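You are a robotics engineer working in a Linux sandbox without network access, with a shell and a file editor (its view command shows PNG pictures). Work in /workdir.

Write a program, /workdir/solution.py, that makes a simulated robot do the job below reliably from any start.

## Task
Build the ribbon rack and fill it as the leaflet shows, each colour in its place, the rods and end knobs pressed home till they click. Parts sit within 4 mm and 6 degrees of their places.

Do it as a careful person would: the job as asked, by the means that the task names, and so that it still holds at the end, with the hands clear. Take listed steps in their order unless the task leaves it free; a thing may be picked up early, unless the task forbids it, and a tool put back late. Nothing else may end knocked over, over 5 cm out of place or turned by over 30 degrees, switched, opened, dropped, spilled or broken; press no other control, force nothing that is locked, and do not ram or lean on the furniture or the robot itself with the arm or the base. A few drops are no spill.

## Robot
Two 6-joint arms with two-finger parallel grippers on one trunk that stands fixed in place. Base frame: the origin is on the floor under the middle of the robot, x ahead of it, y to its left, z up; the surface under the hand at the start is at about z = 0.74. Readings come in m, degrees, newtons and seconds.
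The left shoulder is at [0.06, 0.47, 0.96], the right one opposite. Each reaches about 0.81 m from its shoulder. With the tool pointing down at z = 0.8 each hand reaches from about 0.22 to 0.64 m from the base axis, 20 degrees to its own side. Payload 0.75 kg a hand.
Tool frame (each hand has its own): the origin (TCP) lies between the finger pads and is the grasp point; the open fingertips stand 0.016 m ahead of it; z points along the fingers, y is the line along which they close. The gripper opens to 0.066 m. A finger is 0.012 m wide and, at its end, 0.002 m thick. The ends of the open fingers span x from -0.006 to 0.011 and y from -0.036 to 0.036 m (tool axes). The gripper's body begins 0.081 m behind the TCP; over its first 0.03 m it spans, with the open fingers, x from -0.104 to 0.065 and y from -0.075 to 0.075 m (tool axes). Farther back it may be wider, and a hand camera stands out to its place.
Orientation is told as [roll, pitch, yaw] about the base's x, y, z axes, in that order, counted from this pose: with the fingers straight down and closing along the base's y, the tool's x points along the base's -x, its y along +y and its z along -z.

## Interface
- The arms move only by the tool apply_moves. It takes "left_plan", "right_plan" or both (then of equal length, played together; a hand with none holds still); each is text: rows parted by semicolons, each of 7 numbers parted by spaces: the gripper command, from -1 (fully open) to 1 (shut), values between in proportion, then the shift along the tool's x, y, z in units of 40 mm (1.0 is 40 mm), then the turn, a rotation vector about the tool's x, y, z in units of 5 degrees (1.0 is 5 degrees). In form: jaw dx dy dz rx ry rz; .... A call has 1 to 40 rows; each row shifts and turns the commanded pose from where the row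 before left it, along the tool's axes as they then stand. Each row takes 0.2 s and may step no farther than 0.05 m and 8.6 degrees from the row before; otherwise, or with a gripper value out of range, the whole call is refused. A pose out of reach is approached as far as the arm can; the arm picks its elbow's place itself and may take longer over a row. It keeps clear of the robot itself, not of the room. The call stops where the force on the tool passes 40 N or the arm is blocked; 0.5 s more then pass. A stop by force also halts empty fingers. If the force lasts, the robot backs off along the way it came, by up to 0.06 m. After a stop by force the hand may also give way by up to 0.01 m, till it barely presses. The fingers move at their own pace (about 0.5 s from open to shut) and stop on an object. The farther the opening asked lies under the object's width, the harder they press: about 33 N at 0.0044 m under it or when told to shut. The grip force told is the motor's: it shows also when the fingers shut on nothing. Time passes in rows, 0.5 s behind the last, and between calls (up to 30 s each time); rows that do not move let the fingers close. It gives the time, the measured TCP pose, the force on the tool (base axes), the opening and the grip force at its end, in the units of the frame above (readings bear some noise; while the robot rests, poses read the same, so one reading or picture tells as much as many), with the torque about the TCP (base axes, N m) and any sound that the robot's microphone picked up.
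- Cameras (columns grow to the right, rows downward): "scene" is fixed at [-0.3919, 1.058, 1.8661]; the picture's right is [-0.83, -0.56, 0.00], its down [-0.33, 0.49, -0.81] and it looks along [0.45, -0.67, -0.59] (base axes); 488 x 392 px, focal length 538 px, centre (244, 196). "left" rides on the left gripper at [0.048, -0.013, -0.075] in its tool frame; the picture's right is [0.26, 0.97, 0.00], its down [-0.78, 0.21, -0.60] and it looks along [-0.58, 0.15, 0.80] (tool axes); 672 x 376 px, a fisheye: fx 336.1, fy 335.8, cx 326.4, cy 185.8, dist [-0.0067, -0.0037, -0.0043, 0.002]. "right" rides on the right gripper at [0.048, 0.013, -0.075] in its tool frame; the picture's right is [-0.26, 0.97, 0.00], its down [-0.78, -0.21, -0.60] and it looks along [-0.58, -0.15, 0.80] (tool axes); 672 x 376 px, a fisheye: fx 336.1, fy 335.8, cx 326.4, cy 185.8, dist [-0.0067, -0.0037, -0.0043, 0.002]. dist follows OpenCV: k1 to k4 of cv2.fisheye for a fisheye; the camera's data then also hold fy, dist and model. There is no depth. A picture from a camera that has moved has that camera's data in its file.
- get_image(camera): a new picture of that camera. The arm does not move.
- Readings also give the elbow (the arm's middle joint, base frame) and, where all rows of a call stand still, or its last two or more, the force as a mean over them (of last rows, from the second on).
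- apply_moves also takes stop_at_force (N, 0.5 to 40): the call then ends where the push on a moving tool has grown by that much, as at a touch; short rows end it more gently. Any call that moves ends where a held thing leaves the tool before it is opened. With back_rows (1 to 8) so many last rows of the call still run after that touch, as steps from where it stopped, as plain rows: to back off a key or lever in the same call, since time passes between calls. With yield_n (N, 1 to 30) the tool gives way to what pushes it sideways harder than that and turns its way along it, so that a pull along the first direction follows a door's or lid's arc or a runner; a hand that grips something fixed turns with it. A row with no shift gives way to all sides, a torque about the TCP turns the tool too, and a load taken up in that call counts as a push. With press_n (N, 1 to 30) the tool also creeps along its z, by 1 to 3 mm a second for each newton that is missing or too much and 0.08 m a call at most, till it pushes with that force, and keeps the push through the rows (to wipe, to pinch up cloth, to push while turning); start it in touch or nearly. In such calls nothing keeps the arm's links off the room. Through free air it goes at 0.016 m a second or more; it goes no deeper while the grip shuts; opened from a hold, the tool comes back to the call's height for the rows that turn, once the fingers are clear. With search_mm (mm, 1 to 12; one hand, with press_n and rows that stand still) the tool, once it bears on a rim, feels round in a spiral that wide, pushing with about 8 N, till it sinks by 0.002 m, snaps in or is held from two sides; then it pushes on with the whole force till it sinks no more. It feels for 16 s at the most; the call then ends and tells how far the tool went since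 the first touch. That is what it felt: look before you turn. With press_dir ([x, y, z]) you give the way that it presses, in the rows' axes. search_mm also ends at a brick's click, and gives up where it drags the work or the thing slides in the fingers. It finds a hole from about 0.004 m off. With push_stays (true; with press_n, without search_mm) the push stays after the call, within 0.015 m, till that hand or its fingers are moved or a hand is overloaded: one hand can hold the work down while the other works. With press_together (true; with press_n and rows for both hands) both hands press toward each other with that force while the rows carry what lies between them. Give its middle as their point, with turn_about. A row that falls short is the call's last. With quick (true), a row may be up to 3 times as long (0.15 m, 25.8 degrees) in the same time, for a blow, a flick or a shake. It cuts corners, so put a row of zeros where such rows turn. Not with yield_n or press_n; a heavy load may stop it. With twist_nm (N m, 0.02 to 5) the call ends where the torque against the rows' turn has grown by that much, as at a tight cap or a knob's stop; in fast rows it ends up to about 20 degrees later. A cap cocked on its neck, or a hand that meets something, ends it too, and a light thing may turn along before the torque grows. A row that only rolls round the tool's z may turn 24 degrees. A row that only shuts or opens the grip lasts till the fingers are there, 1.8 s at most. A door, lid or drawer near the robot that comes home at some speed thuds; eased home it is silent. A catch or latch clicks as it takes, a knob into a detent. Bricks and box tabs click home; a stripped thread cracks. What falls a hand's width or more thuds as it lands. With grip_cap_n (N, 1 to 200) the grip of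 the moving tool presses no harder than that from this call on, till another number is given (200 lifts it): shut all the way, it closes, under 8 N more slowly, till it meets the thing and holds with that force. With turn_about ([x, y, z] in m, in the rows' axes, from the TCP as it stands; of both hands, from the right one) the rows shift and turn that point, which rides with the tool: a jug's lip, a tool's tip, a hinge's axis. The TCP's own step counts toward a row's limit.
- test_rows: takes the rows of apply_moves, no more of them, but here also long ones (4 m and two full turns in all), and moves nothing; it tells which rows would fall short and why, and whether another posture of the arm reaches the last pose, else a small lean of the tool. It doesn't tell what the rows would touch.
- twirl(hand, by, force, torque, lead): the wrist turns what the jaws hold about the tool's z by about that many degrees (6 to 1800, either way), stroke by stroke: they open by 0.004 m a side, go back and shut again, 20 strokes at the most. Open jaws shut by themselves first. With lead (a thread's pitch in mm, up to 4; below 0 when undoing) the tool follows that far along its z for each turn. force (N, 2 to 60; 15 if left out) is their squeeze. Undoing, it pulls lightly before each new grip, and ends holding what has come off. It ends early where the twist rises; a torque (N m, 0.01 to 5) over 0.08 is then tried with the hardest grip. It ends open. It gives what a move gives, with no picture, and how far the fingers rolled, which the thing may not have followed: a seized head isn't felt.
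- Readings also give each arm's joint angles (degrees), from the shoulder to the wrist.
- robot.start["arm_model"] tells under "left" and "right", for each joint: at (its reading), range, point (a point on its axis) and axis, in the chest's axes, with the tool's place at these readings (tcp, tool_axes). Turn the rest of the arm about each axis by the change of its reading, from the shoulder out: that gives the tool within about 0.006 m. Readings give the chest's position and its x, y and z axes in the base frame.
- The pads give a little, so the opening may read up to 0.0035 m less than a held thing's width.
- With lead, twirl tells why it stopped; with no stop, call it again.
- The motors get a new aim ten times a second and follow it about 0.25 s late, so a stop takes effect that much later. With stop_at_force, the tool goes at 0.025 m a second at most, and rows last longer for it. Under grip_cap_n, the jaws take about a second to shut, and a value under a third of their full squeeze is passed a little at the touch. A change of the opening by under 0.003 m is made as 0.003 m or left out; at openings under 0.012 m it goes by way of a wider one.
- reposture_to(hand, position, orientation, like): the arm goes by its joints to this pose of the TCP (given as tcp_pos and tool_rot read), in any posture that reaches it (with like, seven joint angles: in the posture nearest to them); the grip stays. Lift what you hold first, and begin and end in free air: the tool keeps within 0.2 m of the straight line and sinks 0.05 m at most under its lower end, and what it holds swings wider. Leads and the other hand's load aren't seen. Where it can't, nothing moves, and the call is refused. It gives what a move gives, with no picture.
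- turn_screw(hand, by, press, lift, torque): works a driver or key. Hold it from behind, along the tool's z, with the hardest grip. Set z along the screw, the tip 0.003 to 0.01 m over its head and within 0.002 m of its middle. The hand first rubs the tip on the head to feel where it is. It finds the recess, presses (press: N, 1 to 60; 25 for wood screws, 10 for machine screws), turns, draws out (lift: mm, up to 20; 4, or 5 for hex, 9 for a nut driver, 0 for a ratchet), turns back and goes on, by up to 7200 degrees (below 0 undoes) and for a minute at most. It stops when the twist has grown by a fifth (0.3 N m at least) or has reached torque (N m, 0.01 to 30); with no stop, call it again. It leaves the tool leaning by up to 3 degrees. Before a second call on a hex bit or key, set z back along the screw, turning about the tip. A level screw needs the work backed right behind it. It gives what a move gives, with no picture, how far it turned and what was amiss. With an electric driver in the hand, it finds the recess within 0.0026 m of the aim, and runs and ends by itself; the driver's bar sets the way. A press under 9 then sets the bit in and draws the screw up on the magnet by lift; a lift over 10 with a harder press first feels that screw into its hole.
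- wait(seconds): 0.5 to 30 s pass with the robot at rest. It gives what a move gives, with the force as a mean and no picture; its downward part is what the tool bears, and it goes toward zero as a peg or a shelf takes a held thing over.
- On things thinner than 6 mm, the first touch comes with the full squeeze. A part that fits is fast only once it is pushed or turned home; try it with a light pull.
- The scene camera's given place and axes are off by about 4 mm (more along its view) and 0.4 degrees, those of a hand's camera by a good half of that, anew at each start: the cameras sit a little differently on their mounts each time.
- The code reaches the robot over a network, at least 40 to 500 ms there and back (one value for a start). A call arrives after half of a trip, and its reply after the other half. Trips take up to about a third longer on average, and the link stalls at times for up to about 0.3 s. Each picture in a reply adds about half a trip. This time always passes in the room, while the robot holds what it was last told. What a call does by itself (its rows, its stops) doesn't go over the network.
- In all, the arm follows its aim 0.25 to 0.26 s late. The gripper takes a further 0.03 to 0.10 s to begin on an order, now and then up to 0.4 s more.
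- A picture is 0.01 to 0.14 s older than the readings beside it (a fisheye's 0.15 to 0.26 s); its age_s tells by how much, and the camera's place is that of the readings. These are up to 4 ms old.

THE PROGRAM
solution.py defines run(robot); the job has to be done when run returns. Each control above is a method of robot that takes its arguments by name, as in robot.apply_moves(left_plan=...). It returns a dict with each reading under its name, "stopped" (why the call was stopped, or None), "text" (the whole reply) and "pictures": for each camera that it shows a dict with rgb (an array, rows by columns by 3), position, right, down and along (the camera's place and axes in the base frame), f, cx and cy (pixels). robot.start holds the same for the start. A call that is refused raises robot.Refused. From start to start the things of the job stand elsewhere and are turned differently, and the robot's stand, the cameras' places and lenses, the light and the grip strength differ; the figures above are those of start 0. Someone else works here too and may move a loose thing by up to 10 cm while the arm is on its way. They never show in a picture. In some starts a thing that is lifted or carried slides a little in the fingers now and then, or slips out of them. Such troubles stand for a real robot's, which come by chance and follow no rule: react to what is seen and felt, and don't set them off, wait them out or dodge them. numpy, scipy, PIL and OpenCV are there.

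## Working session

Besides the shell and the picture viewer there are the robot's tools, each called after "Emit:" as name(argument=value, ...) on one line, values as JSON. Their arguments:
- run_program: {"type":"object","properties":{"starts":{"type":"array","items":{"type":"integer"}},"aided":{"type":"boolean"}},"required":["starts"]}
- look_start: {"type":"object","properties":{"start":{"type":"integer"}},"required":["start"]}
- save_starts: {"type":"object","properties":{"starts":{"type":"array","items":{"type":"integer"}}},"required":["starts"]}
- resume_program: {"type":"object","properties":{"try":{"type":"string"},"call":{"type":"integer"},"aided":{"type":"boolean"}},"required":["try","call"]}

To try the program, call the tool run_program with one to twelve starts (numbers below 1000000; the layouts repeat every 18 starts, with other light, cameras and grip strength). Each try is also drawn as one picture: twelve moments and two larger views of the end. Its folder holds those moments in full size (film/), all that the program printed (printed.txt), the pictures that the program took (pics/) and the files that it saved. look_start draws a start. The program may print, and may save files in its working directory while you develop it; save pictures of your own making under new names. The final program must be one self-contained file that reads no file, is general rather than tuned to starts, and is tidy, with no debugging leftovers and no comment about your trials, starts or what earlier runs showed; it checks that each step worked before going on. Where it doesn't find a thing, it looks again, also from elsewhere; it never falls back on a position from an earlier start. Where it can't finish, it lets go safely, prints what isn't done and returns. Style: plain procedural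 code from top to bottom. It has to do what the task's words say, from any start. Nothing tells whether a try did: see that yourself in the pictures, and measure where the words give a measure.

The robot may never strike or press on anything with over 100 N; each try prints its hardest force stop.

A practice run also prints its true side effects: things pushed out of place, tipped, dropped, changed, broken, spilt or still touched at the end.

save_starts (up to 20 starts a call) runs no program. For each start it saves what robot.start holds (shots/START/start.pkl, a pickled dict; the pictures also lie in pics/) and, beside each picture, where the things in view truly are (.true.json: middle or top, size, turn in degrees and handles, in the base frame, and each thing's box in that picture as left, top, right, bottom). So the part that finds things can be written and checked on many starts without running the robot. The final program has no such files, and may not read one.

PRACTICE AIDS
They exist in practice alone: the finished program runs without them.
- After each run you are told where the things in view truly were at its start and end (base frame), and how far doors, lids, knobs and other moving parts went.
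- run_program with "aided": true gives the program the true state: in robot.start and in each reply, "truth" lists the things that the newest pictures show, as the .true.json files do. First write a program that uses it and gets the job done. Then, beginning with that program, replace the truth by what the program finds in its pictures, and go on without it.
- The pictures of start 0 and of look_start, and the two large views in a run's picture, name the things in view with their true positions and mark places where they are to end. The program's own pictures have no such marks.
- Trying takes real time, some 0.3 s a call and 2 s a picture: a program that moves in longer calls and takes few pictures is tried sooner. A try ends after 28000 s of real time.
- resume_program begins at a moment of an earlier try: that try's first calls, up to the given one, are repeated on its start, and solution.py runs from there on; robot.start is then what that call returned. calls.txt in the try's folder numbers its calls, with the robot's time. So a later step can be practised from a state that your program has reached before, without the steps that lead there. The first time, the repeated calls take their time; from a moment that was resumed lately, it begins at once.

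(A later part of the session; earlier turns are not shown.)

```bash
cd /workdir/w; cat p7_grasp.py p8_job.py
```

```text
# ---------------------------------------------------------------- grasps
# A grasp is the tool's pose in a part's frame. A style is a grasp with the part's width there and a cost;
# it stands for all the grasps that the part's symmetries make of it.

ROLLS = [pose(turn(Y, angle)) for angle in range(0, 360, 10)]
RELEASE = 10 * MM      # by so much the fingers open to let go


def style(place, yaw, lean, depth, width, cost, side=np.eye(4), play=17, last=True):
    """place: the point between the pads, in mm; depth: how far that lies ahead of the TCP; last: the part may
    be put in its place by this grasp."""
    G = shift(*place) @ side @ tool_pose((0, 0, 0), yaw, lean) @ shift(-2.5, 0, -depth)
    return {"grasp": G, "width": width * MM, "opening": min(OPEN, (width + play) * MM), "cost": cost + depth / 80, "last": last}


def styles(name):
    """The ways to hold a part, those that put it in its place first, and its symmetries."""
    if name in SPOOLS:
        return ([style((0, 0, 0), 90, lean, depth, 55.4, abs(lean - 15) / 200)
                 for lean, depth in ((0, 1), (12, 1), (22, 1), (22, 6), (45, 11), (60, 11))],
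                ROLLS + [R @ pose(turn(X, 180)) for R in ROLLS])
    if name in KNOBS:
        both = [(-1, 20, 8), (-1, 20, 12), (-1, 35, 8), (-1, 35, 13), (-1, 50, 10), (-1, 50, 14)]
        return ([style((0, y, 0), yaw, lean, depth, 25.6, abs(lean - 35) / 300, last=yaw > 0)
                 for yaw, more in ((90, [(-3, 50, 12), (-2, 62, 13), (-2, 72, 12)]),
                                   (-90, [(-1, 0, 11), (4, 0, 13), (3, 10, 12), (3, 20, 12), (2, 62, 13), (2, 72, 12)]))
                 for y, lean, depth in both + more]
                + [style((0, 0, z), yaw, 0, 11, 17.8, 0.3, play=14, last=False) for yaw in (0, 180) for z in (0, 3)]), ROLLS
    if name in RODS:
        end = ROD_ENDS[RODS.index(name)]
        return ([style((0, -18, 0), 90, lean, depth, 11.4, abs(35 - lean) / 200)
                 for lean, depth in ((20, 8), (35, 9), (50, 11))]
                + [style((0, -1.5, 0), -90, lean, depth, 21.4, 0, last=False)
                   for lean, depth in ((0, 5), (15, 5), (30, 7), (15, 10))]
                + [style((0, -s, 0), yaw, lean, depth, 11.4, abs(30 - lean) / 200, last=False) for s in (37, end - 37)
                   for yaw in (90, -90) for lean, depth in ((0, 11), (20, 11), (35, 6))]), ROLLS
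    if name == "upright":
        return [style((12, 0, 85), 0, lean, 3, 18.8, abs(lean - 25) / 200, play=26)
                for lean in (0, 15, 25, 35, 45)], [np.eye(4)]
    return ([style((0, -56, 0), 90, lean, 8, 13.8, max(0, lean - 20) / 50) for lean in (0, 12, 24, 37)]
            + [style((0, y, 0), 90, lean, 8, 13.8, 0, last=False) for y, leans in
               ((-56, (-15, 50)), (0, (0, 20, 40)), (56, (-45, -30, -15, 0, 15, 30))) for lean in leans]
            + [style((0, y, 0), yaw, lean, depth, 13.8, depth / 20 - 0.5 + askew / 20, pose(turn(Y, 90 + askew)), play, False)
               for y in (-24, 24) for yaw in (90, -90) for lean in (-35, -20, 0, 20, 40)
               for depth, play, askew in ((11, 12, 0), (14.5, 9, 0), (14, 11, 18))]
            + [style((0, y, 0), 90, lean, 11, 13.8, 0, pose(turn(Y, 180)), last=False) for y in (0, 18) for lean in (0, 20, 35)]
            ), [np.eye(4), pose(turn(Z, 180))]


def merit(hand, T, points, around):
    """From below 0 (not possible) to 1: how well a tool pose, and the way to it along the fingers, suits a hand."""
    eased = ease(hand, T)
    if eased > 0:
        eased = min(eased, ease(hand, T @ shift(0, 0, -50)) + 5)
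    if eased <= 0:
        return -1
    clear = min(clearance(apply(T @ shift(0, 0, -back), points), around, 0.012) + back * 0.1 * MM for back in (0, 20, 45))
    roots = clearance(apply(T, points[points[:, 2] < -0.03]), around)
    return min(eased / 30, 1) ** 0.5 * np.clip(min((clear - 0.5 * MM) / (4 * MM), (roots - 4 * MM) / (12 * MM)), -1, 1)


def off_slab(hand, T, points):
    """How far the robot, which goes by its readings, takes a hand at a true pose to be from its own slab."""
    return clearance(apply(reading_for(hand, T), points), solids_of([(things["slab"]["shape"], where("slab"))]), floor=0)


def grasp_options(hand, name, poses, ways, play=OPEN):
    """For each of some styles, with the part at the first of some poses and the fingers open by no more than
    some play: its merit and its best grasp. The part passes through the other poses."""
    T, before = poses[0], {key: things[name][key] for key in ("parent", "pose")}
    things[name].update(parent=None, pose=T)
    around, beside = (obstacles(hand, family(OTHER[hand]) + but) for but in ([], [name]))
    things[name].update(before)
    options, symmetries = [], styles(name)[1]
    for way in ways:
        points, shut = (hand_points(hand, gap) for gap in (min(way["opening"], way["width"] + play), way["width"]))
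        best = -1, way["grasp"]
        for G in sorted((S @ way["grasp"] for S in symmetries), key=lambda G: (T @ G)[2, 2]):
            most = np.exp(-way["cost"] - 0.4 * (1 + (T @ G)[2, 2]))
            if most > best[0] and (T @ G)[2, 2] < -0.2:
                worth = min(merit(hand, T @ G, points, around), clearance(apply(T @ G, shut), beside, 4 * MM) / (4 * MM) + 0.1)
                if most * worth > best[0]:
                    for P in poses[1:]:
                        worth = min(worth, 2 * merit(hand, P @ G, shut, beside), off_slab(hand, P @ G, shut) / (6 * MM))
                    best = max(best, (most * worth, G), key=lambda option: option[0])
        options.append(dict(way, merit=best[0], grasp=best[1]))
    return options


def wrist_of(G):
    return G[:3, 3] - G[:3, 2] * HAND_LENGTH


def meeting(grasps):
    """The best pose in the air for a part that both hands hold by these grasps, and its merit."""
    across = unit(wrist_of(grasps["right"]) - wrist_of(grasps["left"]))
    normal = unit(np.cross(grasps["left"][:3, 2] + grasps["right"][:3, 2], across))
    own = np.column_stack([np.cross(across, normal), across, normal])
    wanted = np.column_stack([-Z, -Y, np.cross(Z, Y)])
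    poses = [pose(turn(Y, -ahead) @ turn(Z, yaw) @ turn(X, bank) @ wanted @ own.T, [x, 0, 0.99])
             for x in (0.33, 0.39) for ahead in (0, 25) for yaw in (-30, 0, 30) for bank in (-15, 15)]
    merits = [min(ease(hand, T @ G @ shift(0, 0, -back)) for hand, G in grasps.items() for back in (0, 70)) for T in poses]
    return poses[int(np.argmax(merits))], max(merits) / 30


def plan_passing(name, giver, starts, ends, least):
    """The best way, if better than least, to pass a part from one of some grasps to one of some others."""
    taker, up, best = OTHER[giver], pose(None, 2 * Z), (least, None)
    for a in sorted(starts, key=lambda way: -way["merit"]):
        around, shut = (hand_solids(giver, up @ a["grasp"], a["width"] + play) for play in (0.008, 0))
        for b in sorted(ends, key=lambda way: -way["merit"]):
            points = hand_points(taker, b["opening"])
            most = 0.6 * min(a["merit"], b["merit"]) + 0.05 * (a["merit"] + b["merit"])
            for G in (S @ b["grasp"] for S in styles(name)[1][::2 if name != "bar" else 1]):
                if (most <= best[0] or min(a["merit"], b["merit"]) <= 0 or G[:3, 2] @ a["grasp"][:3, 2] < -0.5
                        or np.linalg.norm(wrist_of(G) - wrist_of(a["grasp"])) < 0.19):
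                    continue
                clear = clearance(apply(up @ G, points), around)
                bodies = clearance(apply(up @ G, points[points[:, 2] < -0.04]), around, 0.05)
                worth = most * min(1, clear / (5 * MM), (bodies - 0.01) / 0.03)
                for back in (0, 6, 12) if worth > best[0] else ():
                    clear = clearance(apply(up @ G @ shift(0, 0, -back), points), shut)
                    worth = min(worth, most * (clear + MM) / (5 * MM))
                if worth > best[0]:
                    T, room = meeting({giver: a["grasp"], taker: G})
                    if worth * min(room, 1) > best[0]:
                        best = worth * min(room, 1), [(giver, a, a["grasp"], None), (taker, dict(b, grasp=G), b["grasp"], T)]
    return best


def plan_carry(name, goals, hands, start=None):
    """How to get a part, from where it is or from a start, to its goals in one of these hands: a list of steps,
    each a hand, a style with the grasp to take, the grasp as it is counted from then on, and the pose at which
    the part is passed over. Also gives whether these steps get that far; if not, they only change the hold."""
    ways, holder = styles(name)[0], things[name]["parent"] if start is None else None
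    ends = {hand: grasp_options(hand, name, goals, [way for way in ways if way["last"]], RELEASE) for hand in hands}
    if holder in HANDS:
        gap = arms[holder]["gap"]
        held = {"grasp": on(name, holder), "width": gap, "opening": min(OPEN, gap + RELEASE), "cost": 0, "merit": 1}
        starts = {holder: [held], OTHER[holder]: []}
        direct = [(holder, held, grasp_options(holder, name, goals, [held])[0])] * (holder in hands)
    else:
        starts = {hand: grasp_options(hand, name, [where(name) if start is None else start], ways) for hand in HANDS}
        direct = [(hand, a, b) for hand in hands for a, b in zip(starts[hand], ends[hand])]
    best = max([(0.02, None)] + [(min(a["merit"], b["merit"]), [(hand, a, b["grasp"], None)]) for hand, a, b in direct],
               key=lambda plan: plan[0])
    for taker in hands if best[0] < 0.3 else ():
        best = max(best, plan_passing(name, OTHER[taker], starts[OTHER[taker]], ends[taker], best[0]), key=lambda plan: plan[0])
    if best[1]:
        return best[1], True
    if holder in HANDS:
        best = plan_passing(name, holder, [held], [dict(way, merit=np.exp(-way["cost"])) for way in ways], 0.02)
    else:
        best = max([best] + [(a["merit"], [(hand, a, a["grasp"], None)]) for hand in HANDS for a in starts[hand]],
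                   key=lambda plan: plan[0])
    return best[1] or [], False


def resting_poses(hand):
    """Free poses on the table at which a hand can leave what it holds, the best first."""
    name, around = held_by(hand), obstacles(hand, family(OTHER[hand]))
    G, points, own = on(name, hand), hand_points(hand, arms[hand]["gap"] + RELEASE), skin(things[name]["shape"])
    spots = [world["middle"] + [x, y, 0] for x in np.arange(-0.13, 0.14, 0.04) for y in np.arange(-0.52, 0.53, 0.04)]
    spots = [spot for spot in spots if clearance(spot[None] + Z * 4 * MM, around, 0.05, 0) > 0.035]
    options = []
    for rest, _ in rests(name):
        rest = min((rest @ S for S in styles(name)[1]), key=lambda T: (T @ G)[2, 2])
        for yaw in range(0, 360, 45):
            poses = [pose(turn(Z, yaw), spot) @ rest for spot in spots]
            worths = [min(merit(hand, T @ G, points, around), clearance(apply(T, own), around, 0.03, 0) / 0.03) for T in poses]
            options.append((max(worths), poses[int(np.argmax(worths))]))
    return [T for worth, T in sorted(options, key=lambda option: -option[0]) if worth > 0.15]


def plan_brace(spot, other_tool):
    """The left tool's pose on the upright at which its shut fingertips bear on the back, at or near a spot.
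    other_tool: where the right hand will be."""
    U, points = where("upright"), hand_points("left", 0)
    around = obstacles("left", family("right") + ["upright"])
    other = hand_solids("right", other_tool, arms["right"]["gap"])
    plate, roots, best = things["upright"]["shape"]["solids"][0], points[points[:, 2] < -0.03], (0, None)
    for lower in (0, 0.02, 0.04, 0.06):
        for yaw in range(-135, -29, 15):
            for lean in (45, 55, 65, 75):
                T = tool_pose((0, 0, 0), yaw, lean)
                turned = apply(T, points)
                tip = turned[np.argmin(turned[:, 1] + 9 * (points[:, 2] < 0.01))]
                T = moved(T, np.array([spot[0], UPRIGHT_HALF * MM, spot[2] - lower]) - tip)
                most = np.exp(-abs(yaw + 90) / 300 - lower / 0.04)
                if most > best[0] and spot[2] - lower > 0.025:
                    worth = min(merit("left", U @ T, points, around), depths(plate, apply(T, roots)).min() / 0.02,
                                (clearance(apply(U @ T, roots), other, 0.06) - 0.01) / 0.03)
                    best = max(best, (most * worth, T), key=lambda option: option[0])
    if best[1] is None:
        raise Trouble("the left hand cannot get behind the upright")
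    return best[1]


# ---------------------------------------------------------------- looking round

def nearest_hand(point):
    """The hand that looks at a point best: an empty one, and the nearer."""
    return min(HANDS, key=lambda hand: np.linalg.norm(shoulder(hand) - point) + 0.3 * bool(held_by(hand)))


def view_of(point, distance, swung=0, hand=None):
    """Takes a picture of a point from above. Gives it unfitted."""
    hand = hand or nearest_hand(point)
    clear_way(hand, gaze(point, distance, bearing(hand, point) + swung, 35))
    T = plan_gaze(hand, point, distance, bearing(hand, point) + swung, 35)
    travel({hand: T}, {} if held_by(hand) else {hand: OPEN})
    return snap(hand)


def survey():
    """Finds the mat, the tray and the base, and reads the spools' colours."""
    spots = {"left": np.array([0.45, 0.26, TABLE]), "right": np.array([0.45, -0.38, TABLE])}
    for number, (azimuth, slant) in enumerate(((0, 27), (-25, 35), (25, 35), (0, 15), (-45, 40), (45, 40))):
        if number >= 3 and not lost("mat") and not lost("tray") and all(things[name]["sure"] for name in SPOOLS):
            break
        travel({hand: gaze(spots[hand], 0.42, azimuth, slant) for hand in HANDS})
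        for hand, name, middle in (("left", "mat", -0.1 * Y), ("right", "tray", 0 * Y)):
            view = snap(hand)
            if seen(follow([view], [name]), name, 0.7, 30) or find_holder(view, name, spots[hand] - middle, range(-30, 31, 5)):
                spots[hand] = apply(where(name), middle)
                if name == "tray":
                    read_colours(view)
    if lost("mat") or lost("tray"):
        raise Trouble("the mat or the tray is not in sight")
    world["middle"] = (apply(where("mat"), -0.0965 * Y) + where("tray")[:3, 3]) / 2
    put("stand", None, pose(None, world["middle"]), spread(0, 0))
    things["base"]["pose"] = pose(None, world["middle"])
    things["bar"]["pose"] = where("mat") @ shift(*BAR_HOME)
    locate("base")
    compare_arms()
    locate("bar")


def compare_arms(mm=0):
    """Lets both hands find the base, which tells how the arms stand to each other, be it some mm otherwise
    than reckoned."""
    for hand, name in (("left", "mat"), ("right", "tray")):
        at = arms[hand]["at"]
        world["cov"][at, at][10:13, 10:13] += np.eye(3) * (mm * MM) ** 2
        unsettle(name, mm, 0)
    for hand in sorted(HANDS, key=lambda hand: hand != nearest_hand(where("base")[:3, 3])):
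        for swung in (0, 25, -25):
            spot = where("base")[:3, 3]
            if find_holder(view_of(spot, 0.33, swung, hand), "base", spot, heading(where("base")) + np.arange(-10, 11, 5)):
                break


def recognise(views, name, spot):
    """Whether the first of some pictures shows a thing: where it was, in its holder that has been moved, or by itself."""
    view, carrier = views[0], root(name)
    follow([view], [name])
    if carrier in HOLDERS and (lost(name) or agreement(view["marks"], carrier)[1] < 0.7 or carrier not in view["marks"]):
        bare = carrier == "base" and family("base") == ["base"]
        yaws = range(0, 180, 6) if bare else heading(where(carrier)) + np.arange(-45, 46, 5)
        if not find_holder(view, carrier, spot + where(carrier)[:3, 3] - where(name)[:3, 3], yaws):
            return False
    if name in HOLDERS or (carrier in HOLDERS and seen(view["marks"], name, 0.7, 10)):
        return True
    found = find_loose(views, name, spot)
    if found and name in KNOBS:
        tell_ends(view, name)
    return found


def locate(name, aside=0):
    """Finds a thing: looks where it last was, from several sides, and then all over the table, till two pictures
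    agree on it. All views are swung aside by some degrees."""
    last = where(name)[:3, 3]
    last = np.array([np.clip(last[0], 0.3, 0.62), last[1], min(last[2], TABLE + 0.03)])
    others = sorted((world["middle"] + [x, y, 0] for x in (-0.08, 0.1) for y in (-0.5, -0.3, -0.1, 0.1, 0.3, 0.5)),
                    key=lambda spot: np.linalg.norm(spot - last))
    big = name in HOLDERS or name == "upright"
    for spot, swung in [(last, 0), (last, 40), (last, -40)] + [(spot, 0) for spot in others]:
        views = [view_of(spot, 0.38 if big else 0.3, swung + aside)]
        if not recognise(views, name, spot):
            continue
        for swung in (-30, 30, 0):
            T = where(name)
            view = view_of(T[:3, 3], 0.33 if big else 0.2, swung + aside)
            if recognise([view] + views, name, T[:3, 3]):
                distance, angle = apart(T, where(name))
                if distance < 0.02 and angle < 15:
                    return
                views.insert(0, view)
    raise Trouble(f"the {name} is not in sight")


# ---------------------------------------------------------------- placing the base
# The base is drawn over the table, till both arms reach all of the rack.

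BRIDGE = BASE_SIZE[1] - SLOT_Y - SLOT_HALF
DRAG, DRAG_RADIUS = 8.0, 0.09      # the base's friction in N, and its lever about the middle
PINCH_TWIST = 27                   # by so many degrees the fingers turn on the base before it turns with them


def rack_ease(B):
    """How easily the arms reach the farthest places of a rack whose base lies at B, and the nearest past the slab."""
    needs = [("left", [tool_pose((0.026, 0.075, 0.09), 0, lean) for lean in (15, 30, 45)])]
    for x, z in ((-0.058, 0.045), (0.087, 0.115)):
        needs.append(("left", [tool_pose((x, 0.097, z), yaw, lean) for yaw in (-60, -75, -90) for lean in (45, 55)]))
        needs.append(("right", [pose(turn(Y, -roll), (x, 0.046, z)) @ tool_pose((0, 0, 0), 90, 22) for roll in (0, 20, 40)]))
    nearest = apply(B, np.array([BAR_X, BAR_Y - BAR_LEGS, 0]) * MM)[0] / MM
    return min([nearest - 230] + [max(ease(hand, B @ T) for T in poses) for hand, poses in needs])


def level_pose(x, y, yaw):
    return pose(turn(Z, yaw), [x, y, TABLE + BASE_SIZE[2] * MM])


def slide_path(corners):
    """Poses of the base, close together, along a line through some (x, y, yaw)."""
    path = []
    for a, b in zip(corners, corners[1:]):
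        count = int(max(np.hypot(*np.subtract(b, a)[:2]) / 0.01, abs(b[2] - a[2]) / 5)) + 1
        path += [level_pose(*values) for values in np.linspace(a, b, count + 1)[1:]]
    return path


def plan_slide():
    """The way to a pose of the base at which the rack is in easy reach."""
    B, middle = where("base"), world["middle"]
    here = np.array([B[0, 3], B[1, 3], heading(B)])
    points = skin(things["base"]["shape"])
    points = points[(points[:, 2] < -0.015) & (abs(points[:, :2]) > [0.115, 0.105]).any(1)]
    around = obstacles("base", family("left") + family("right"))

    def room(T):
        return clearance(apply(moved(T, Z * 0.002), points), around, 0.02, 0)

    goals = [(x, y, yaw) for x in middle[0] + np.arange(-0.085, 0.021, 0.015) for y in middle[1] + np.arange(-0.07, 0.071, 0.01)
             for yaw in range(-20, 21, 10)]
    worths = [min(rack_ease(level_pose(*goal)), 32) - 40 * np.hypot(*(goal - here)[:2]) - abs(goal[2]) / 10
              - abs(wrap(goal[2] - here[2])) / 20 - 1500 * max(0, 0.014 - room(level_pose(*goal))) for goal in goals]
    goal = np.array(goals[int(np.argmax(worths))])
    if 60 < here[2] - goal[2] or here[2] - goal[2] < -130:
        here[2] = here[2] % 360
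    ways = [[here, goal]]
    ways += [[here, (x, y, here[2]), (x, y, goal[2]), goal] for x in middle[0] - np.array([0.03, 0.06])
             for y in middle[1] + np.arange(-0.03, 0.031, 0.01)]
    paths = [slide_path(corners) for corners in ways]
    return max(paths, key=lambda path: min(0.012, *map(room, path[2:] + path[-1:])) - len(path) * 2e-4)


def bridge_grips():
    """The ways to pinch the strip between the base's slot and its edge."""
    middle = (SLOT_Y + SLOT_HALF + BASE_SIZE[1]) / 2
    return [style((SLOT_X + x, middle, -8), yaw, lean, 8, BRIDGE, abs(lean - 25) / 100 + abs(x) / 150, play=7)
            for lean in (-20, 0, 15, 30, 45) for yaw in (0, 180) for x in (0, -25, 25)]


def drag_to(hand, goal):
    """Draws the base a short way, leading by the force and the torque that its friction takes."""
    B, G = where("base"), on("base", hand)
    twist = to_twist(inverse(B) @ goal)
    drag = unit([twist[0], twist[1], twist[5] * DRAG_RADIUS]) * DRAG
    push_with(hand, B[:3, :2] @ drag[:2], B[:3, 3], Z * drag[2] * DRAG_RADIUS)
    arms[hand]["weight"] = 2
    hand_over("base", hand)
    try:
        drive({hand: [T @ G for T in line(B, goal, 6, 2.5)]}, rest=1, free=False)
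    finally:
        push_with(hand)
        things["base"].update(parent=None, pose=where("base"))
    if not find_pinched(hand) or apart(where("base"), goal)[0] > 0.05:
        raise Trouble("the base has not followed the hand")
    log("   drag", tw(on("base", hand)).round(1), "short", tw(inverse(where("base")) @ goal).round(1), "base", tw(where("base")).round(1), "T", world["reply"][hand + "_wrist_torque"], "gap %.1f" % (arms[hand]["gap"] / MM))


def find_pinched(hand):
    """Looks how the base has turned between the fingers."""
    B, pinch = where("base"), on("base", hand)[:3, 3]
    turned = [B @ pose(turn(Z, angle), pinch) @ pose(None, -pinch) for angle in (0, -7, 7, -14, 14)]
    things["base"]["lost"] = True
    marks = try_poses([snap(hand)], "base", [level_pose(*T[:2, 3], heading(T)) for T in turned], level(3, 3, 0.5, 0.5))
    return seen(marks, "base", 0.65, 40)


def release_base(hand, way):
    """Turns the fingers square to the slot again, so that they cannot jam in it, and takes them out."""
    arms[hand]["weight"] = 0
    reset_aim(hand, arms[hand]["aim"], 1.5)
    for _ in range(3):
        G = pose(way["grasp"][:3, :3], on("base", hand)[:3, 3])
        drive({hand: line(where(hand), where("base") @ G, 6, 4)}, free=False)
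        if arms[hand]["gap"] < way["width"] + MM:
            break
        find_pinched(hand)
    log("   release", tw(on("base", hand)).round(1), "gap %.1f" % (arms[hand]["gap"] / MM))
    grip(hand, max(way["opening"], arms[hand]["gap"] + 4 * MM))
    move(hand, where(hand) @ shift(0, 0, -45), 8)
    put("base", None, level_pose(*where("base")[:2, 3], heading(where("base"))), spread([2, 2, 0.1], [0.05, 0.05, 1]))


def slide_base(path):
    """Draws the base along as much of a path as one hand can follow."""
    options, around = [], obstacles("base", family("left") + family("right"))
    yawed = np.cumsum([wrap(heading(B) - heading(A)) for A, B in zip([where("base")] + path, path)])
    for hand in HANDS:
        for way in bridge_grips():
            G, points = way["grasp"], hand_points(hand, way["opening"])
            tools = [B @ pose(turn(Z, np.clip(yaw, -PINCH_TWIST, PINCH_TWIST)) @ G[:3, :3], G[:3, 3])
                     for B, yaw in zip(path, yawed)]
            eases = np.minimum.accumulate([min(ease(hand, where("base") @ G @ shift(0, 0, -back)) for back in (0, 30))]
                                          + [min(ease(hand, T), ease(hand, B @ G)) for B, T in zip(path, tools)])
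            clear = np.minimum.accumulate([eased > -1 and clearance(apply(T, points), around) > 4 * MM
                                           for eased, T in zip(eases[1:], tools)])
            for least, fewest in ((8, 3), (4, 3), (-1, 1)):
                count = np.sum((eases[1:] > least) & clear)
                if count >= min(fewest, len(path)):
                    options.append((least, count + min(eases[count], 20) / 5 - 4 * way["cost"], count, hand, way))
    if not options:
        raise Trouble("no hand reaches the base's slot")
    count, hand, way = max(options, key=lambda option: option[:2])[2:]
    log("   slide", hand, count, "of", len(path), tw(way["grasp"]).round())
    make_room(OTHER[hand])
    travel({hand: raised(hand, where("base") @ way["grasp"], TABLE + 0.1)}, {hand: way["opening"]})
    for back in (28, 0):
        unsettle("base", 2, 1)
        marks = look(hand, ["base"])
        if not seen(marks, "base", 0.7, 30, [OUTLINE]) or not seen(marks, "base", 0.15, 30, [HOLLOW]):
            raise Trouble("the base is not where it was")
        move(hand, where("base") @ way["grasp"] @ shift(0, 0, -back), 15 if back else 6)
    try:
        grip(hand, 0, 4)
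        if abs(arms[hand]["gap"] - way["width"] + MM) > 3 * MM:
            raise Trouble("the base is not between the fingers")
        for last in list(range(4, count - 1, 5)) + [count - 1]:
            drag_to(hand, path[last])
    finally:
        release_base(hand, way)
    for name in HOLDERS:
        unsettle(name, 3, 1)
    look(hand, ["base"])


def place_base():
    for attempt in range(8):
        if rack_ease(where("base")) > (22 if attempt < 3 else 14) and abs(heading(where("base"))) < 30:
            return
        try:
            slide_base(plan_slide())
        except Trouble as trouble:
            print(f"base: {trouble}")
            locate("base")
    raise Trouble("the base would not come within reach")
```

```bash
cd /workdir/w; cat p9_main.py
```

```text
# ---------------------------------------------------------------- picking parts up

places = {}      # for each part, in the leaflet's order: what it goes on, its pose there, the way in, how many mm it goes in


def list_places():
    places.clear()
    places["upright"] = "base", shift(SLOT_X, SLOT_Y, 0.5), -Z, TENON
    for rod, (x, z) in zip(RODS, ROD_HOLES):
        places[rod] = "upright", shift(x, -UPRIGHT_HALF, z), Y, PEG
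    for rod, end, colours in zip(RODS, ROD_ENDS, LEAFLET):
        for k, colour in enumerate(colours):
            name = next(name for name in SPOOLS if things[name]["shape"]["colour"] == colour and name not in places)
            face = COLLAR + 2 + SPOOL_WIDTH * k
            places[name] = rod, shift(0, -face - SPOOL_WIDTH / 2, 0), Y, end - face
    for rod, end, knob in zip(RODS, ROD_ENDS, KNOBS):
        places[knob] = rod, shift(0, -end, 0), Y, KNOB_HALF
    places["bar"] = "base", shift(BAR_X, BAR_Y, BAR_SHOULDER), -Z, BAR_FOOT - BAR_SHOULDER


def place_of(name, out=0, aside=(0, 0, 0)):
    """A part's place in the room, some mm out along its way in."""
    parent, seat, way, _ = places[name]
    return where(parent) @ seat @ shift(*(aside - way * out))


def short_by(name):
    """How many mm a part still has to go in."""
    return -(inverse(place_of(name)) @ where(name))[:3, 3] @ places[name][2] / MM


def aside_by(name):
    """How many mm a part lies beside its way in."""
    return np.linalg.norm(np.cross((inverse(place_of(name)) @ where(name))[:3, 3], places[name][2])) / MM


def aim_at(hand, name, out, aside=(0, 0, 0)):
    return place_of(name, out, aside) @ on(name, hand)


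def check_hold(hands, name, also=()):
    """Lets some hands look how a part lies in the fingers."""
    unsettle(name, 1.5, 1.5)
    marks = follow([snap(hand) for hand in hands], [name, *also])
    if not seen(marks, name, 0.55, 8):
        raise Trouble(f"the {name} does not lie in the fingers as it did")
    return marks


def let_go(hand, back=50):
    arms[hand]["weight"] = 0
    grip(hand, min(OPEN, arms[hand]["gap"] + RELEASE + MM), 2)
    move(hand, where(hand) @ shift(0, 0, -back), 15)


def close_in(hand, name, way, counted):
    """From before a grasp: looks, moves in, shuts the fingers and lets the part ride on the hand."""
    G, planned, giver = way["grasp"], where(name), [OTHER[hand]] * (held_by(OTHER[hand]) == name)
    for back in (24, 0):
        for loose in giver + [root(name)]:
            unsettle(loose, 1.5, 0.5)
        view = snap(hand)
        found = seen(follow([view], giver + [name]), name, 0.75 if giver else 0.5 if name in KNOBS else 0.6, 8)
        if found and name in KNOBS:
            tell_ends(view, name)
        distance, angle = apart(planned, where(name))
        if not found or distance > 0.02 or angle > 15:
            raise Trouble(f"the {name} is not where it was")
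        move(hand, where(name) @ G @ shift(0, 0, -back), 20 if back else 10)
    grip(hand, 0, 4)
    if abs(arms[hand]["gap"] - way["width"] + MM) > 3 * MM:
        grip(hand, way["opening"])
        move(hand, where(hand) @ shift(0, 0, -50), 15)
        raise Trouble(f"the {name} is not between the fingers")
    unsettle(root(name), 1.5, 0.5)
    off = to_twist(on(hand, name) @ G) * [1, 0, 1, 0, 1, 0]
    A = adjoint(counted)
    put(name, hand, from_twist(off) @ inverse(counted), A @ spread([1, 0.15, 1], [0.4, 1.5, 0.4]) @ A.T)
    arms[hand]["weight"] = 2.5 * (name == "upright")


def on_its_way(name):
    """Whether a part sits on its rod or in its hole, be it short of its place."""
    return aside_by(name) < 12 and -12 < short_by(name) < places[name][3] + 5


def drawn_out(hand, name):
    """The tool's pose at which the part that it holds is clear of its rod or hole."""
    _, _, way, depth = places[name]
    return moved(where(hand), -place_of(name)[:3, :3] @ way * (depth + 14 - short_by(name)) * MM)


def put_back(hand, name, why):
    """Sets a part down where a hand has just taken it, and gives up this try."""
    T = things[name]["taken at"]
    move(hand, moved(where(hand), T[:3, 3] - where(name)[:3, 3]), 8, free=False)
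    put(name, None, T, spread(2, 2))
    let_go(hand)
    raise Trouble(f"the {name} {why}")


def lift(hand, name):
    """Lifts a part that has just been gripped, or draws it off its rod or out of its hole. Leaves it if it is caught."""
    here, things[name]["taken at"] = where(hand), where(name)
    goal = drawn_out(hand, name) if on_its_way(name) else raised(hand, here, here[2, 3] + 0.04)
    move(hand, goal, 5 if on_its_way(name) else 12, free=False)
    if apart(where(hand), goal)[0] > 9 * MM:
        put_back(hand, name, "is caught")


def check_lifted(hand, name):
    """Looks at a part before it is carried off. One that has sunk in the fingers is lifted again, or put back
    if it is nearly down."""
    check_hold([hand], name)
    rise = apart(where(name), things[name]["taken at"])[0]
    if rise < 13 * MM:
        put_back(hand, name, "has sunk in the fingers")
    if rise < 30 * MM:
        move(hand, moved(where(hand), Z * (0.04 - rise)), 12, free=False)


def take(hand, name, way, counted, meet):
    """One step of a plan: a hand takes a part from where it lies, or from the other hand at a meeting pose."""
    other, before = OTHER[hand], way["grasp"] @ shift(0, 0, -65)
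    log("step", hand, name, "merit", round(way["merit"], 2), "G", tw(way["grasp"]).round(), "q", joints_for(hand, (where(name) if meet is None else meet) @ way["grasp"]).round())
    if things[name]["parent"] == hand:
        put(name, hand, inverse(counted), adjoint(counted) @ spread(1, 1) @ adjoint(counted).T)
    elif meet is None:
        clear_way(hand, where(name) @ way["grasp"])
        travel({hand: where(name) @ before}, {hand: way["opening"]})
        close_in(hand, name, way, counted)
        lift(hand, name)
    else:
        travel({hand: meet @ before}, {hand: way["opening"]})
        travel({other: meet @ on(name, other)})
        check_hold([other], name)
        close_in(hand, name, way, counted)
        let_go(other)


def put_down(hand, poses):
    """Sets what a hand holds on the table, at the first of some poses or else as it is held."""
    name = held_by(hand)
    if poses:
        T = poses[0] @ on(name, hand)
    else:
        around, points = obstacles(hand), hand_points(hand, arms[hand]["gap"], True)
        spots = [world["middle"] + [x, y, 0] for x in np.arange(-0.13, 0.14, 0.04) for y in np.arange(-0.52, 0.53, 0.04)]
        poses = [tool_pose(spot, bearing(hand, spot), 15) for spot in spots]
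        poses = [moved(T, Z * (TABLE - apply(T, points)[:, 2].min())) for T in poses]
        T = max(poses, key=lambda T: min(clearance(apply(T, points), around, 0.05, 0), ease(hand, T) / 600))
    clear_way(hand, T)
    travel({hand: moved(T, Z * 0.03)})
    move(hand, moved(T, -Z * MM), 5, free=False)
    hand_over(name, None)
    loosen(name, spread(2, 3))
    let_go(hand)


def fetch(name, hands):
    """Gets a part into one of these hands, held so that it can be put in its place. Gives that hand. A knob
    that is held by the wrong end stays so when it is passed over, so it is laid down and taken anew."""
    goals = [place_of(name), place_of(name, places[name][3] + 35)]
    for _ in range(5):
        steps, ready = plan_carry(name, goals, hands)
        holder = things[name]["parent"]
        if not ready and name in KNOBS and holder in HANDS:
            rest = next((T for T in resting_poses(holder)[:10] if plan_carry(name, goals, hands, T)[1]), None)
            if rest is not None:
                put_down(holder, [rest])
                locate(name)
                continue
        if not steps:
            break
        for hand, way, counted, meet in steps:
            take(hand, name, way, counted, meet)
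        if ready:
            return hand
        check_hold([hand], name)
    if things[name]["parent"] in HANDS:
        put_down(things[name]["parent"], resting_poses(things[name]["parent"]))
    raise Trouble(f"there is no way to hold the {name} for its place")


# ---------------------------------------------------------------- putting parts in

NUDGES = [(0, 0), (0, 0), (-1.2, 0), (0, -1.2), (0, 1.2), (1.2, 0)]
PRESSED = RODS + KNOBS


def site_of(name):
    """The thing on the table on which a part's place lies."""
    return root(places[name][0])


def look_again(hand, name="base"):
    """Looks at a thing, and makes sure that what it rides on is still there."""
    unsettle(root(name), 1.5, 0.5)
    marks = look(hand, [name])
    if agreement(marks, root(name))[1] < 0.65:
        raise Trouble(f"the {root(name)} is not where it was")
    return marks


def post_watcher(hand, name):
    """Brings the other hand to where it sees a held part's place from the side."""
    parent, seat, _, depth = places[name]
    other, tools = OTHER[hand], [aim_at(hand, name, out) for out in (0, depth + 35, depth + 70)]
    spot, distance, azimuth = place_of(name)[:3, 3], 0.2, 0
    if parent in HOLDERS:
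        spot, distance, azimuth = apply(where(parent), seat[:3, 3] * [1, 1, 0]), 0.25, 75 * SIDE[other]
    T = plan_gaze(other, spot, distance, heading(where(site_of(name))) + azimuth, 55, tools)
    clear_way(other, T)
    travel({other: T}, {other: OPEN})
    look_again(other, site_of(name))


def watch(hand, name):
    """Looks at a held part and at its place; both hands do, unless it is a spool."""
    parent, site = places[name][0], site_of(name)
    unsettle(site, 1, 0.3)
    if riding("upright", "base"):
        relax("upright", places["upright"][1], 0.75, spread([0.3, 0.3, 0.2], [0.8, 0.1, 0.25]))
    if parent in RODS:
        relax(parent, places[parent][1], 0.75, spread([0.15, 0.3, 0.15], [0.6, 0, 0.6]))
    if agreement(check_hold([hand] if name in SPOOLS else [OTHER[hand], hand], name, [site]), site)[1] < 0.65:
        raise Trouble(f"the {site} is not where it was")


def line_up(hand, name, out, aside):
    for _ in range(4):
        move(hand, aim_at(hand, name, out, aside), 10)
        watch(hand, name)
        distance, angle = apart(where(hand), aim_at(hand, name, out, aside))
        if distance < 3.5 * MM and angle < 2.5:
            return
    raise Trouble(f"the {name} does not line up with its place")


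def yielding(hand, name):
    """The arm gives more in some directions than in others. Gives how far aside a hand has to aim, for each mm
    that it aims ahead, to push a part straight in."""
    T, way = place_of(name), places[name][2]
    J = joint_twists(hand, joints_for(hand, aim_at(hand, name, 0)))
    J = T[:3, :3].T @ (J[:3] - skew(T[:3, 3]) @ J[3:])
    give = J @ (way @ J / STIFFNESS)
    return give / (give @ way) - way


def wiggle(hand, name):
    """Works a part that has caught some mm further in, by a straight push with small circles."""
    aside = yielding(hand, name)
    aside *= min(4, 3.5 / np.linalg.norm(aside))
    circles = [turn(places[name][2], angle) @ unit(aside) * 1.5 for angle in range(0, 720, 60)]
    drive({hand: [aim_at(hand, name, short_by(name) - 4, aside + off) for off in circles + [0, -aside / 3]]}, free=False)
    watch(hand, name)
    log("   wiggled", name, aside.round(1), tw(inverse(place_of(name)) @ where(name)).round(1))


def enter(hand, name):
    """Brings a held part past the rim at which it could catch. A close fit is aimed a little to the side from
    which the part slides toward its hole when it touches."""
    _, _, way, depth = places[name]
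    rim = depth - TIP * (name in SPOOLS)
    for u, v in NUDGES:
        aside = u * X + v * np.cross(X, way) + (name not in SPOOLS) * unit(yielding(hand, name))
        line_up(hand, name, depth + 7, aside)
        log("   lined up", name, aside.round(1), tw(inverse(place_of(name, depth + 7, aside)) @ where(name)).round(1), "hold", tw(on(hand, name)).round(1))
        for deep, enough in ((8, 4),) if name in SPOOLS else ((4.5, 1.5), (8.5, 4.5)):
            move(hand, aim_at(hand, name, rim - deep, aside * (deep < 8.5)), 3, free=False)
            watch(hand, name)
            log("   entered", name, deep, round(rim - short_by(name), 1), tw(inverse(place_of(name)) @ where(name)).round(1))
            if name == "upright" and aside_by(name) > 2:      # one end stands on the rim: a push would tilt it
                break
            if short_by(name) > rim - enough - 1:
                wiggle(hand, name)
            if short_by(name) > rim - enough:
                break
        else:
            return
        move(hand, drawn_out(hand, name), 5, free=False)
    raise Trouble(f"the {name} catches at its place")


def brace_at(off):
    return where("upright") @ shift(0, off, 0) @ world["brace"]


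def steady(name, G):
    """Sets the left hand's shut fingertips behind the upright, in line with a part that the right hand will
    press with its tool at G."""
    parent, seat = places[name][:2]
    world["brace"] = plan_brace((seat if parent == "upright" else places[parent][1])[:3, 3], place_of(name) @ G)
    log("   brace", tw(world["brace"]).round())
    travel({"left": brace_at(30)}, {"left": 0})
    for off in (7, 1):
        look_again("left")
        move("left", brace_at(off), 10, free=off > 1)


def press(name, G, most):
    """Presses a rod or a knob home against the left hand, harder and harder, till it clicks."""
    axis = where("upright")[:3, 1]
    try:
        for force in range(4, most + 1, 4):
            if world["clicked"]:
                break
            push_with("left", -axis * (force + 4), apply(where("left"), [0.004, 0, 0.0157]))
            push_with("right", axis * force, place_of(name)[:3, 3])
            drive({"left": [brace_at(0)], "right": [place_of(name) @ G]}, free=False)
            log("   push", force, "short", tw(inverse(place_of(name)) @ where("right") @ inverse(G)).round(1))
    except Trouble as trouble:
        print(f"{name}: {trouble}")
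    for hand in HANDS:
        push_with(hand)
    drive({"left": [brace_at(2)], "right": [where("right")]}, free=False)
    things[name]["fast"] = world["clicked"]


def shove(name):
    """Presses a knob that sits on its rod home with the right hand's shut fingertips."""
    ways = [style((0, -KNOB_HALF - 6, 0), 90, lean, 11, 0, 0, play=0) for lean in (35, 45, 55)]
    G = max(grasp_options("right", name, [place_of(name, -5)], ways), key=lambda way: way["merit"])["grasp"]
    world["clicked"] = False
    steady(name, G)
    travel({"right": place_of(name, 25) @ G}, {"right": 0})
    for out in (9, 3):
        look_again("right")
        move("right", place_of(name, out) @ G, 8, free=out > 3)
    press(name, G, 32)
    move("right", place_of(name, 25) @ G, 10, free=False)


def take_as_placed(name):
    """Enters a part as lying in its place, give or take its play. A spool hangs a little low on its rod."""
    parent, seat = places[name][:2]
    if name in SPOOLS:
        put(name, parent, seat @ shift(0, 0, -1.8), spread([0.3, 1, 0.2], [1, 0, 1]))
    else:
        put(name, parent, seat, spread([0.3, 1, 0.3], 1) if name in PRESSED else spread(1, 1))


def insert(name):
    """Takes a part to its place, puts it in and lets go."""
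    parent, _, _, depth = places[name]
    hand = fetch(name, HANDS if name == "upright" or parent == "mat" else ["right"])
    mark("held " + name)
    if name in SPOOLS:
        clear_way(hand, aim_at(hand, name, 0))
    else:
        post_watcher(hand, name)
    if name == "upright":
        check_lifted(hand, name)
    travel({hand: aim_at(hand, name, depth + 35)})
    watch(hand, name)
    world["clicked"] = False
    try:
        enter(hand, name)
        if name in PRESSED:
            steady(name, on(name, hand))
            press(name, on(name, hand), 32 if name in RODS else 12)
            if name in RODS and not things[name]["fast"]:
                raise Trouble(f"the {name} has not clicked")
        else:
            move(hand, aim_at(hand, name, -2.5 * (parent in HOLDERS)), 8 if name in SPOOLS else 4, free=False)
            if name not in SPOOLS:
                watch(hand, name)
            log("   seated", name, tw(inverse(place_of(name)) @ where(name)).round(1))
            if short_by(name) > (3 if name in SPOOLS else 1.5):
                wiggle(hand, name)
            if short_by(name) > 3 or not near_place(name, 6):
                raise Trouble(f"the {name} stops short of its place")
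    except Trouble:
        if held_by(hand) and short_by(name) < depth + 5:
            move(hand, drawn_out(hand, name), 5, free=False)
        raise
    take_as_placed(name)
    let_go(hand)
    marks = look_again(hand, name)
    log("   placed", name, "%d/%.2f" % support(marks.get(name, NO_MARKS)), tw(inverse(place_of(name)) @ where(name)).round(1), "base", tw(where("base")).round(1))
    if not seen(marks, name, 0.6, 8) or not in_place(name):
        raise Trouble(f"the {name} is not seen in its place")


def near_place(name, mm):
    T = inverse(place_of(name)) @ where(name)
    return np.linalg.norm(T[:3, 3]) < mm * MM and abs(T[1, 1]) > np.cos(6 * DEG)


def in_place(name):
    """Whether a part lies in its place, as far as is known."""
    return not lost(name) and root(name) == site_of(name) and near_place(name, 4.5)


def done(name):
    return things[name].get("fast") if name in PRESSED else in_place(name)


def install(name):
    for attempt in range(6):
        try:
            if attempt:
                for hand in HANDS:
                    make_room(hand)
                locate(site_of(name))
                if attempt > 1:
                    compare_arms(5)
                if things[name]["parent"] not in HANDS and not things[name].get("fast"):
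                    locate(name, (-20, 0, 20)[attempt % 3])
            if not done(name) and not (name in KNOBS and in_place(name)):
                insert(name)
            if name in KNOBS and not done(name):
                shove(name)
            if not done(name):
                raise Trouble(f"the {name} has not clicked")
            if name in KNOBS:
                for held in family(places[name][0])[1:]:
                    take_as_placed(held)
            mark("done " + name)
            return
        except Trouble as trouble:
            print(f"{name}: {trouble}")
            log("TROUBLE", name, trouble)
    raise Trouble(f"the {name} would not go in")


# ---------------------------------------------------------------- the job

def free_hands():
    """Lets both hands put down what they hold and go up to their own sides."""
    for hand in HANDS:
        try:
            if held_by(hand):
                put_down(hand, resting_poses(hand))
            make_room(hand)
        except (Trouble, world["robot"].Refused) as trouble:
            print(f"{hand} hand: {trouble}")


def secure_bar():
    """A bar that stands loose on its pegs could topple off the table, so it goes into its cradle till its turn comes."""
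    place = places["bar"]
    places["bar"] = "mat", shift(*BAR_HOME), *place[2:]
    try:
        if where("bar")[2, 2] > 0.9 and not near_place("bar", 8):
            install("bar")
    except Trouble as trouble:
        print(f"bar: {trouble}")
    finally:
        places["bar"] = place
    free_hands()


def inspect():
    """Looks at the rack from both sides. Gives the parts that are not in their places."""
    counts = {name: np.zeros(2) for name in places}
    for hand, azimuth in (("right", 50), ("left", -40)):
        make_room(OTHER[hand])
        travel({hand: plan_gaze(hand, apply(where("base"), [0, 0.02, 0.05]), 0.3, azimuth, 45)}, {hand: OPEN})
        for name, marks in look_again(hand).items():
            points, share = support(marks)
            counts[name] = counts.get(name, 0) + np.array([points, points * share])
    log("   inspect", {name: counts[name].round() for name in places})
    return [name for name in places if not done(name) or counts[name][1] < 0.4 * counts[name][0] - 4]


def build():
    survey()
    list_places()
    mark("surveyed")
    secure_bar()
    mark("secured")
    place_base()
    mark("based")
    for name in places:
        install(name)


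def run(robot):
    start_arms(robot)
    add_parts()
    job()


def job():
    try:
        build()
        wrong = inspect()
    except (Trouble, world["robot"].Refused) as trouble:
        print(f"Given up: {trouble}.")
        log("GIVEN UP", trouble)
        wrong = [name for name in places if not done(name)] or ["the rack"]
    free_hands()
    print("Not done: " + ", ".join(wrong) if wrong else "The rack is built and filled.")
```

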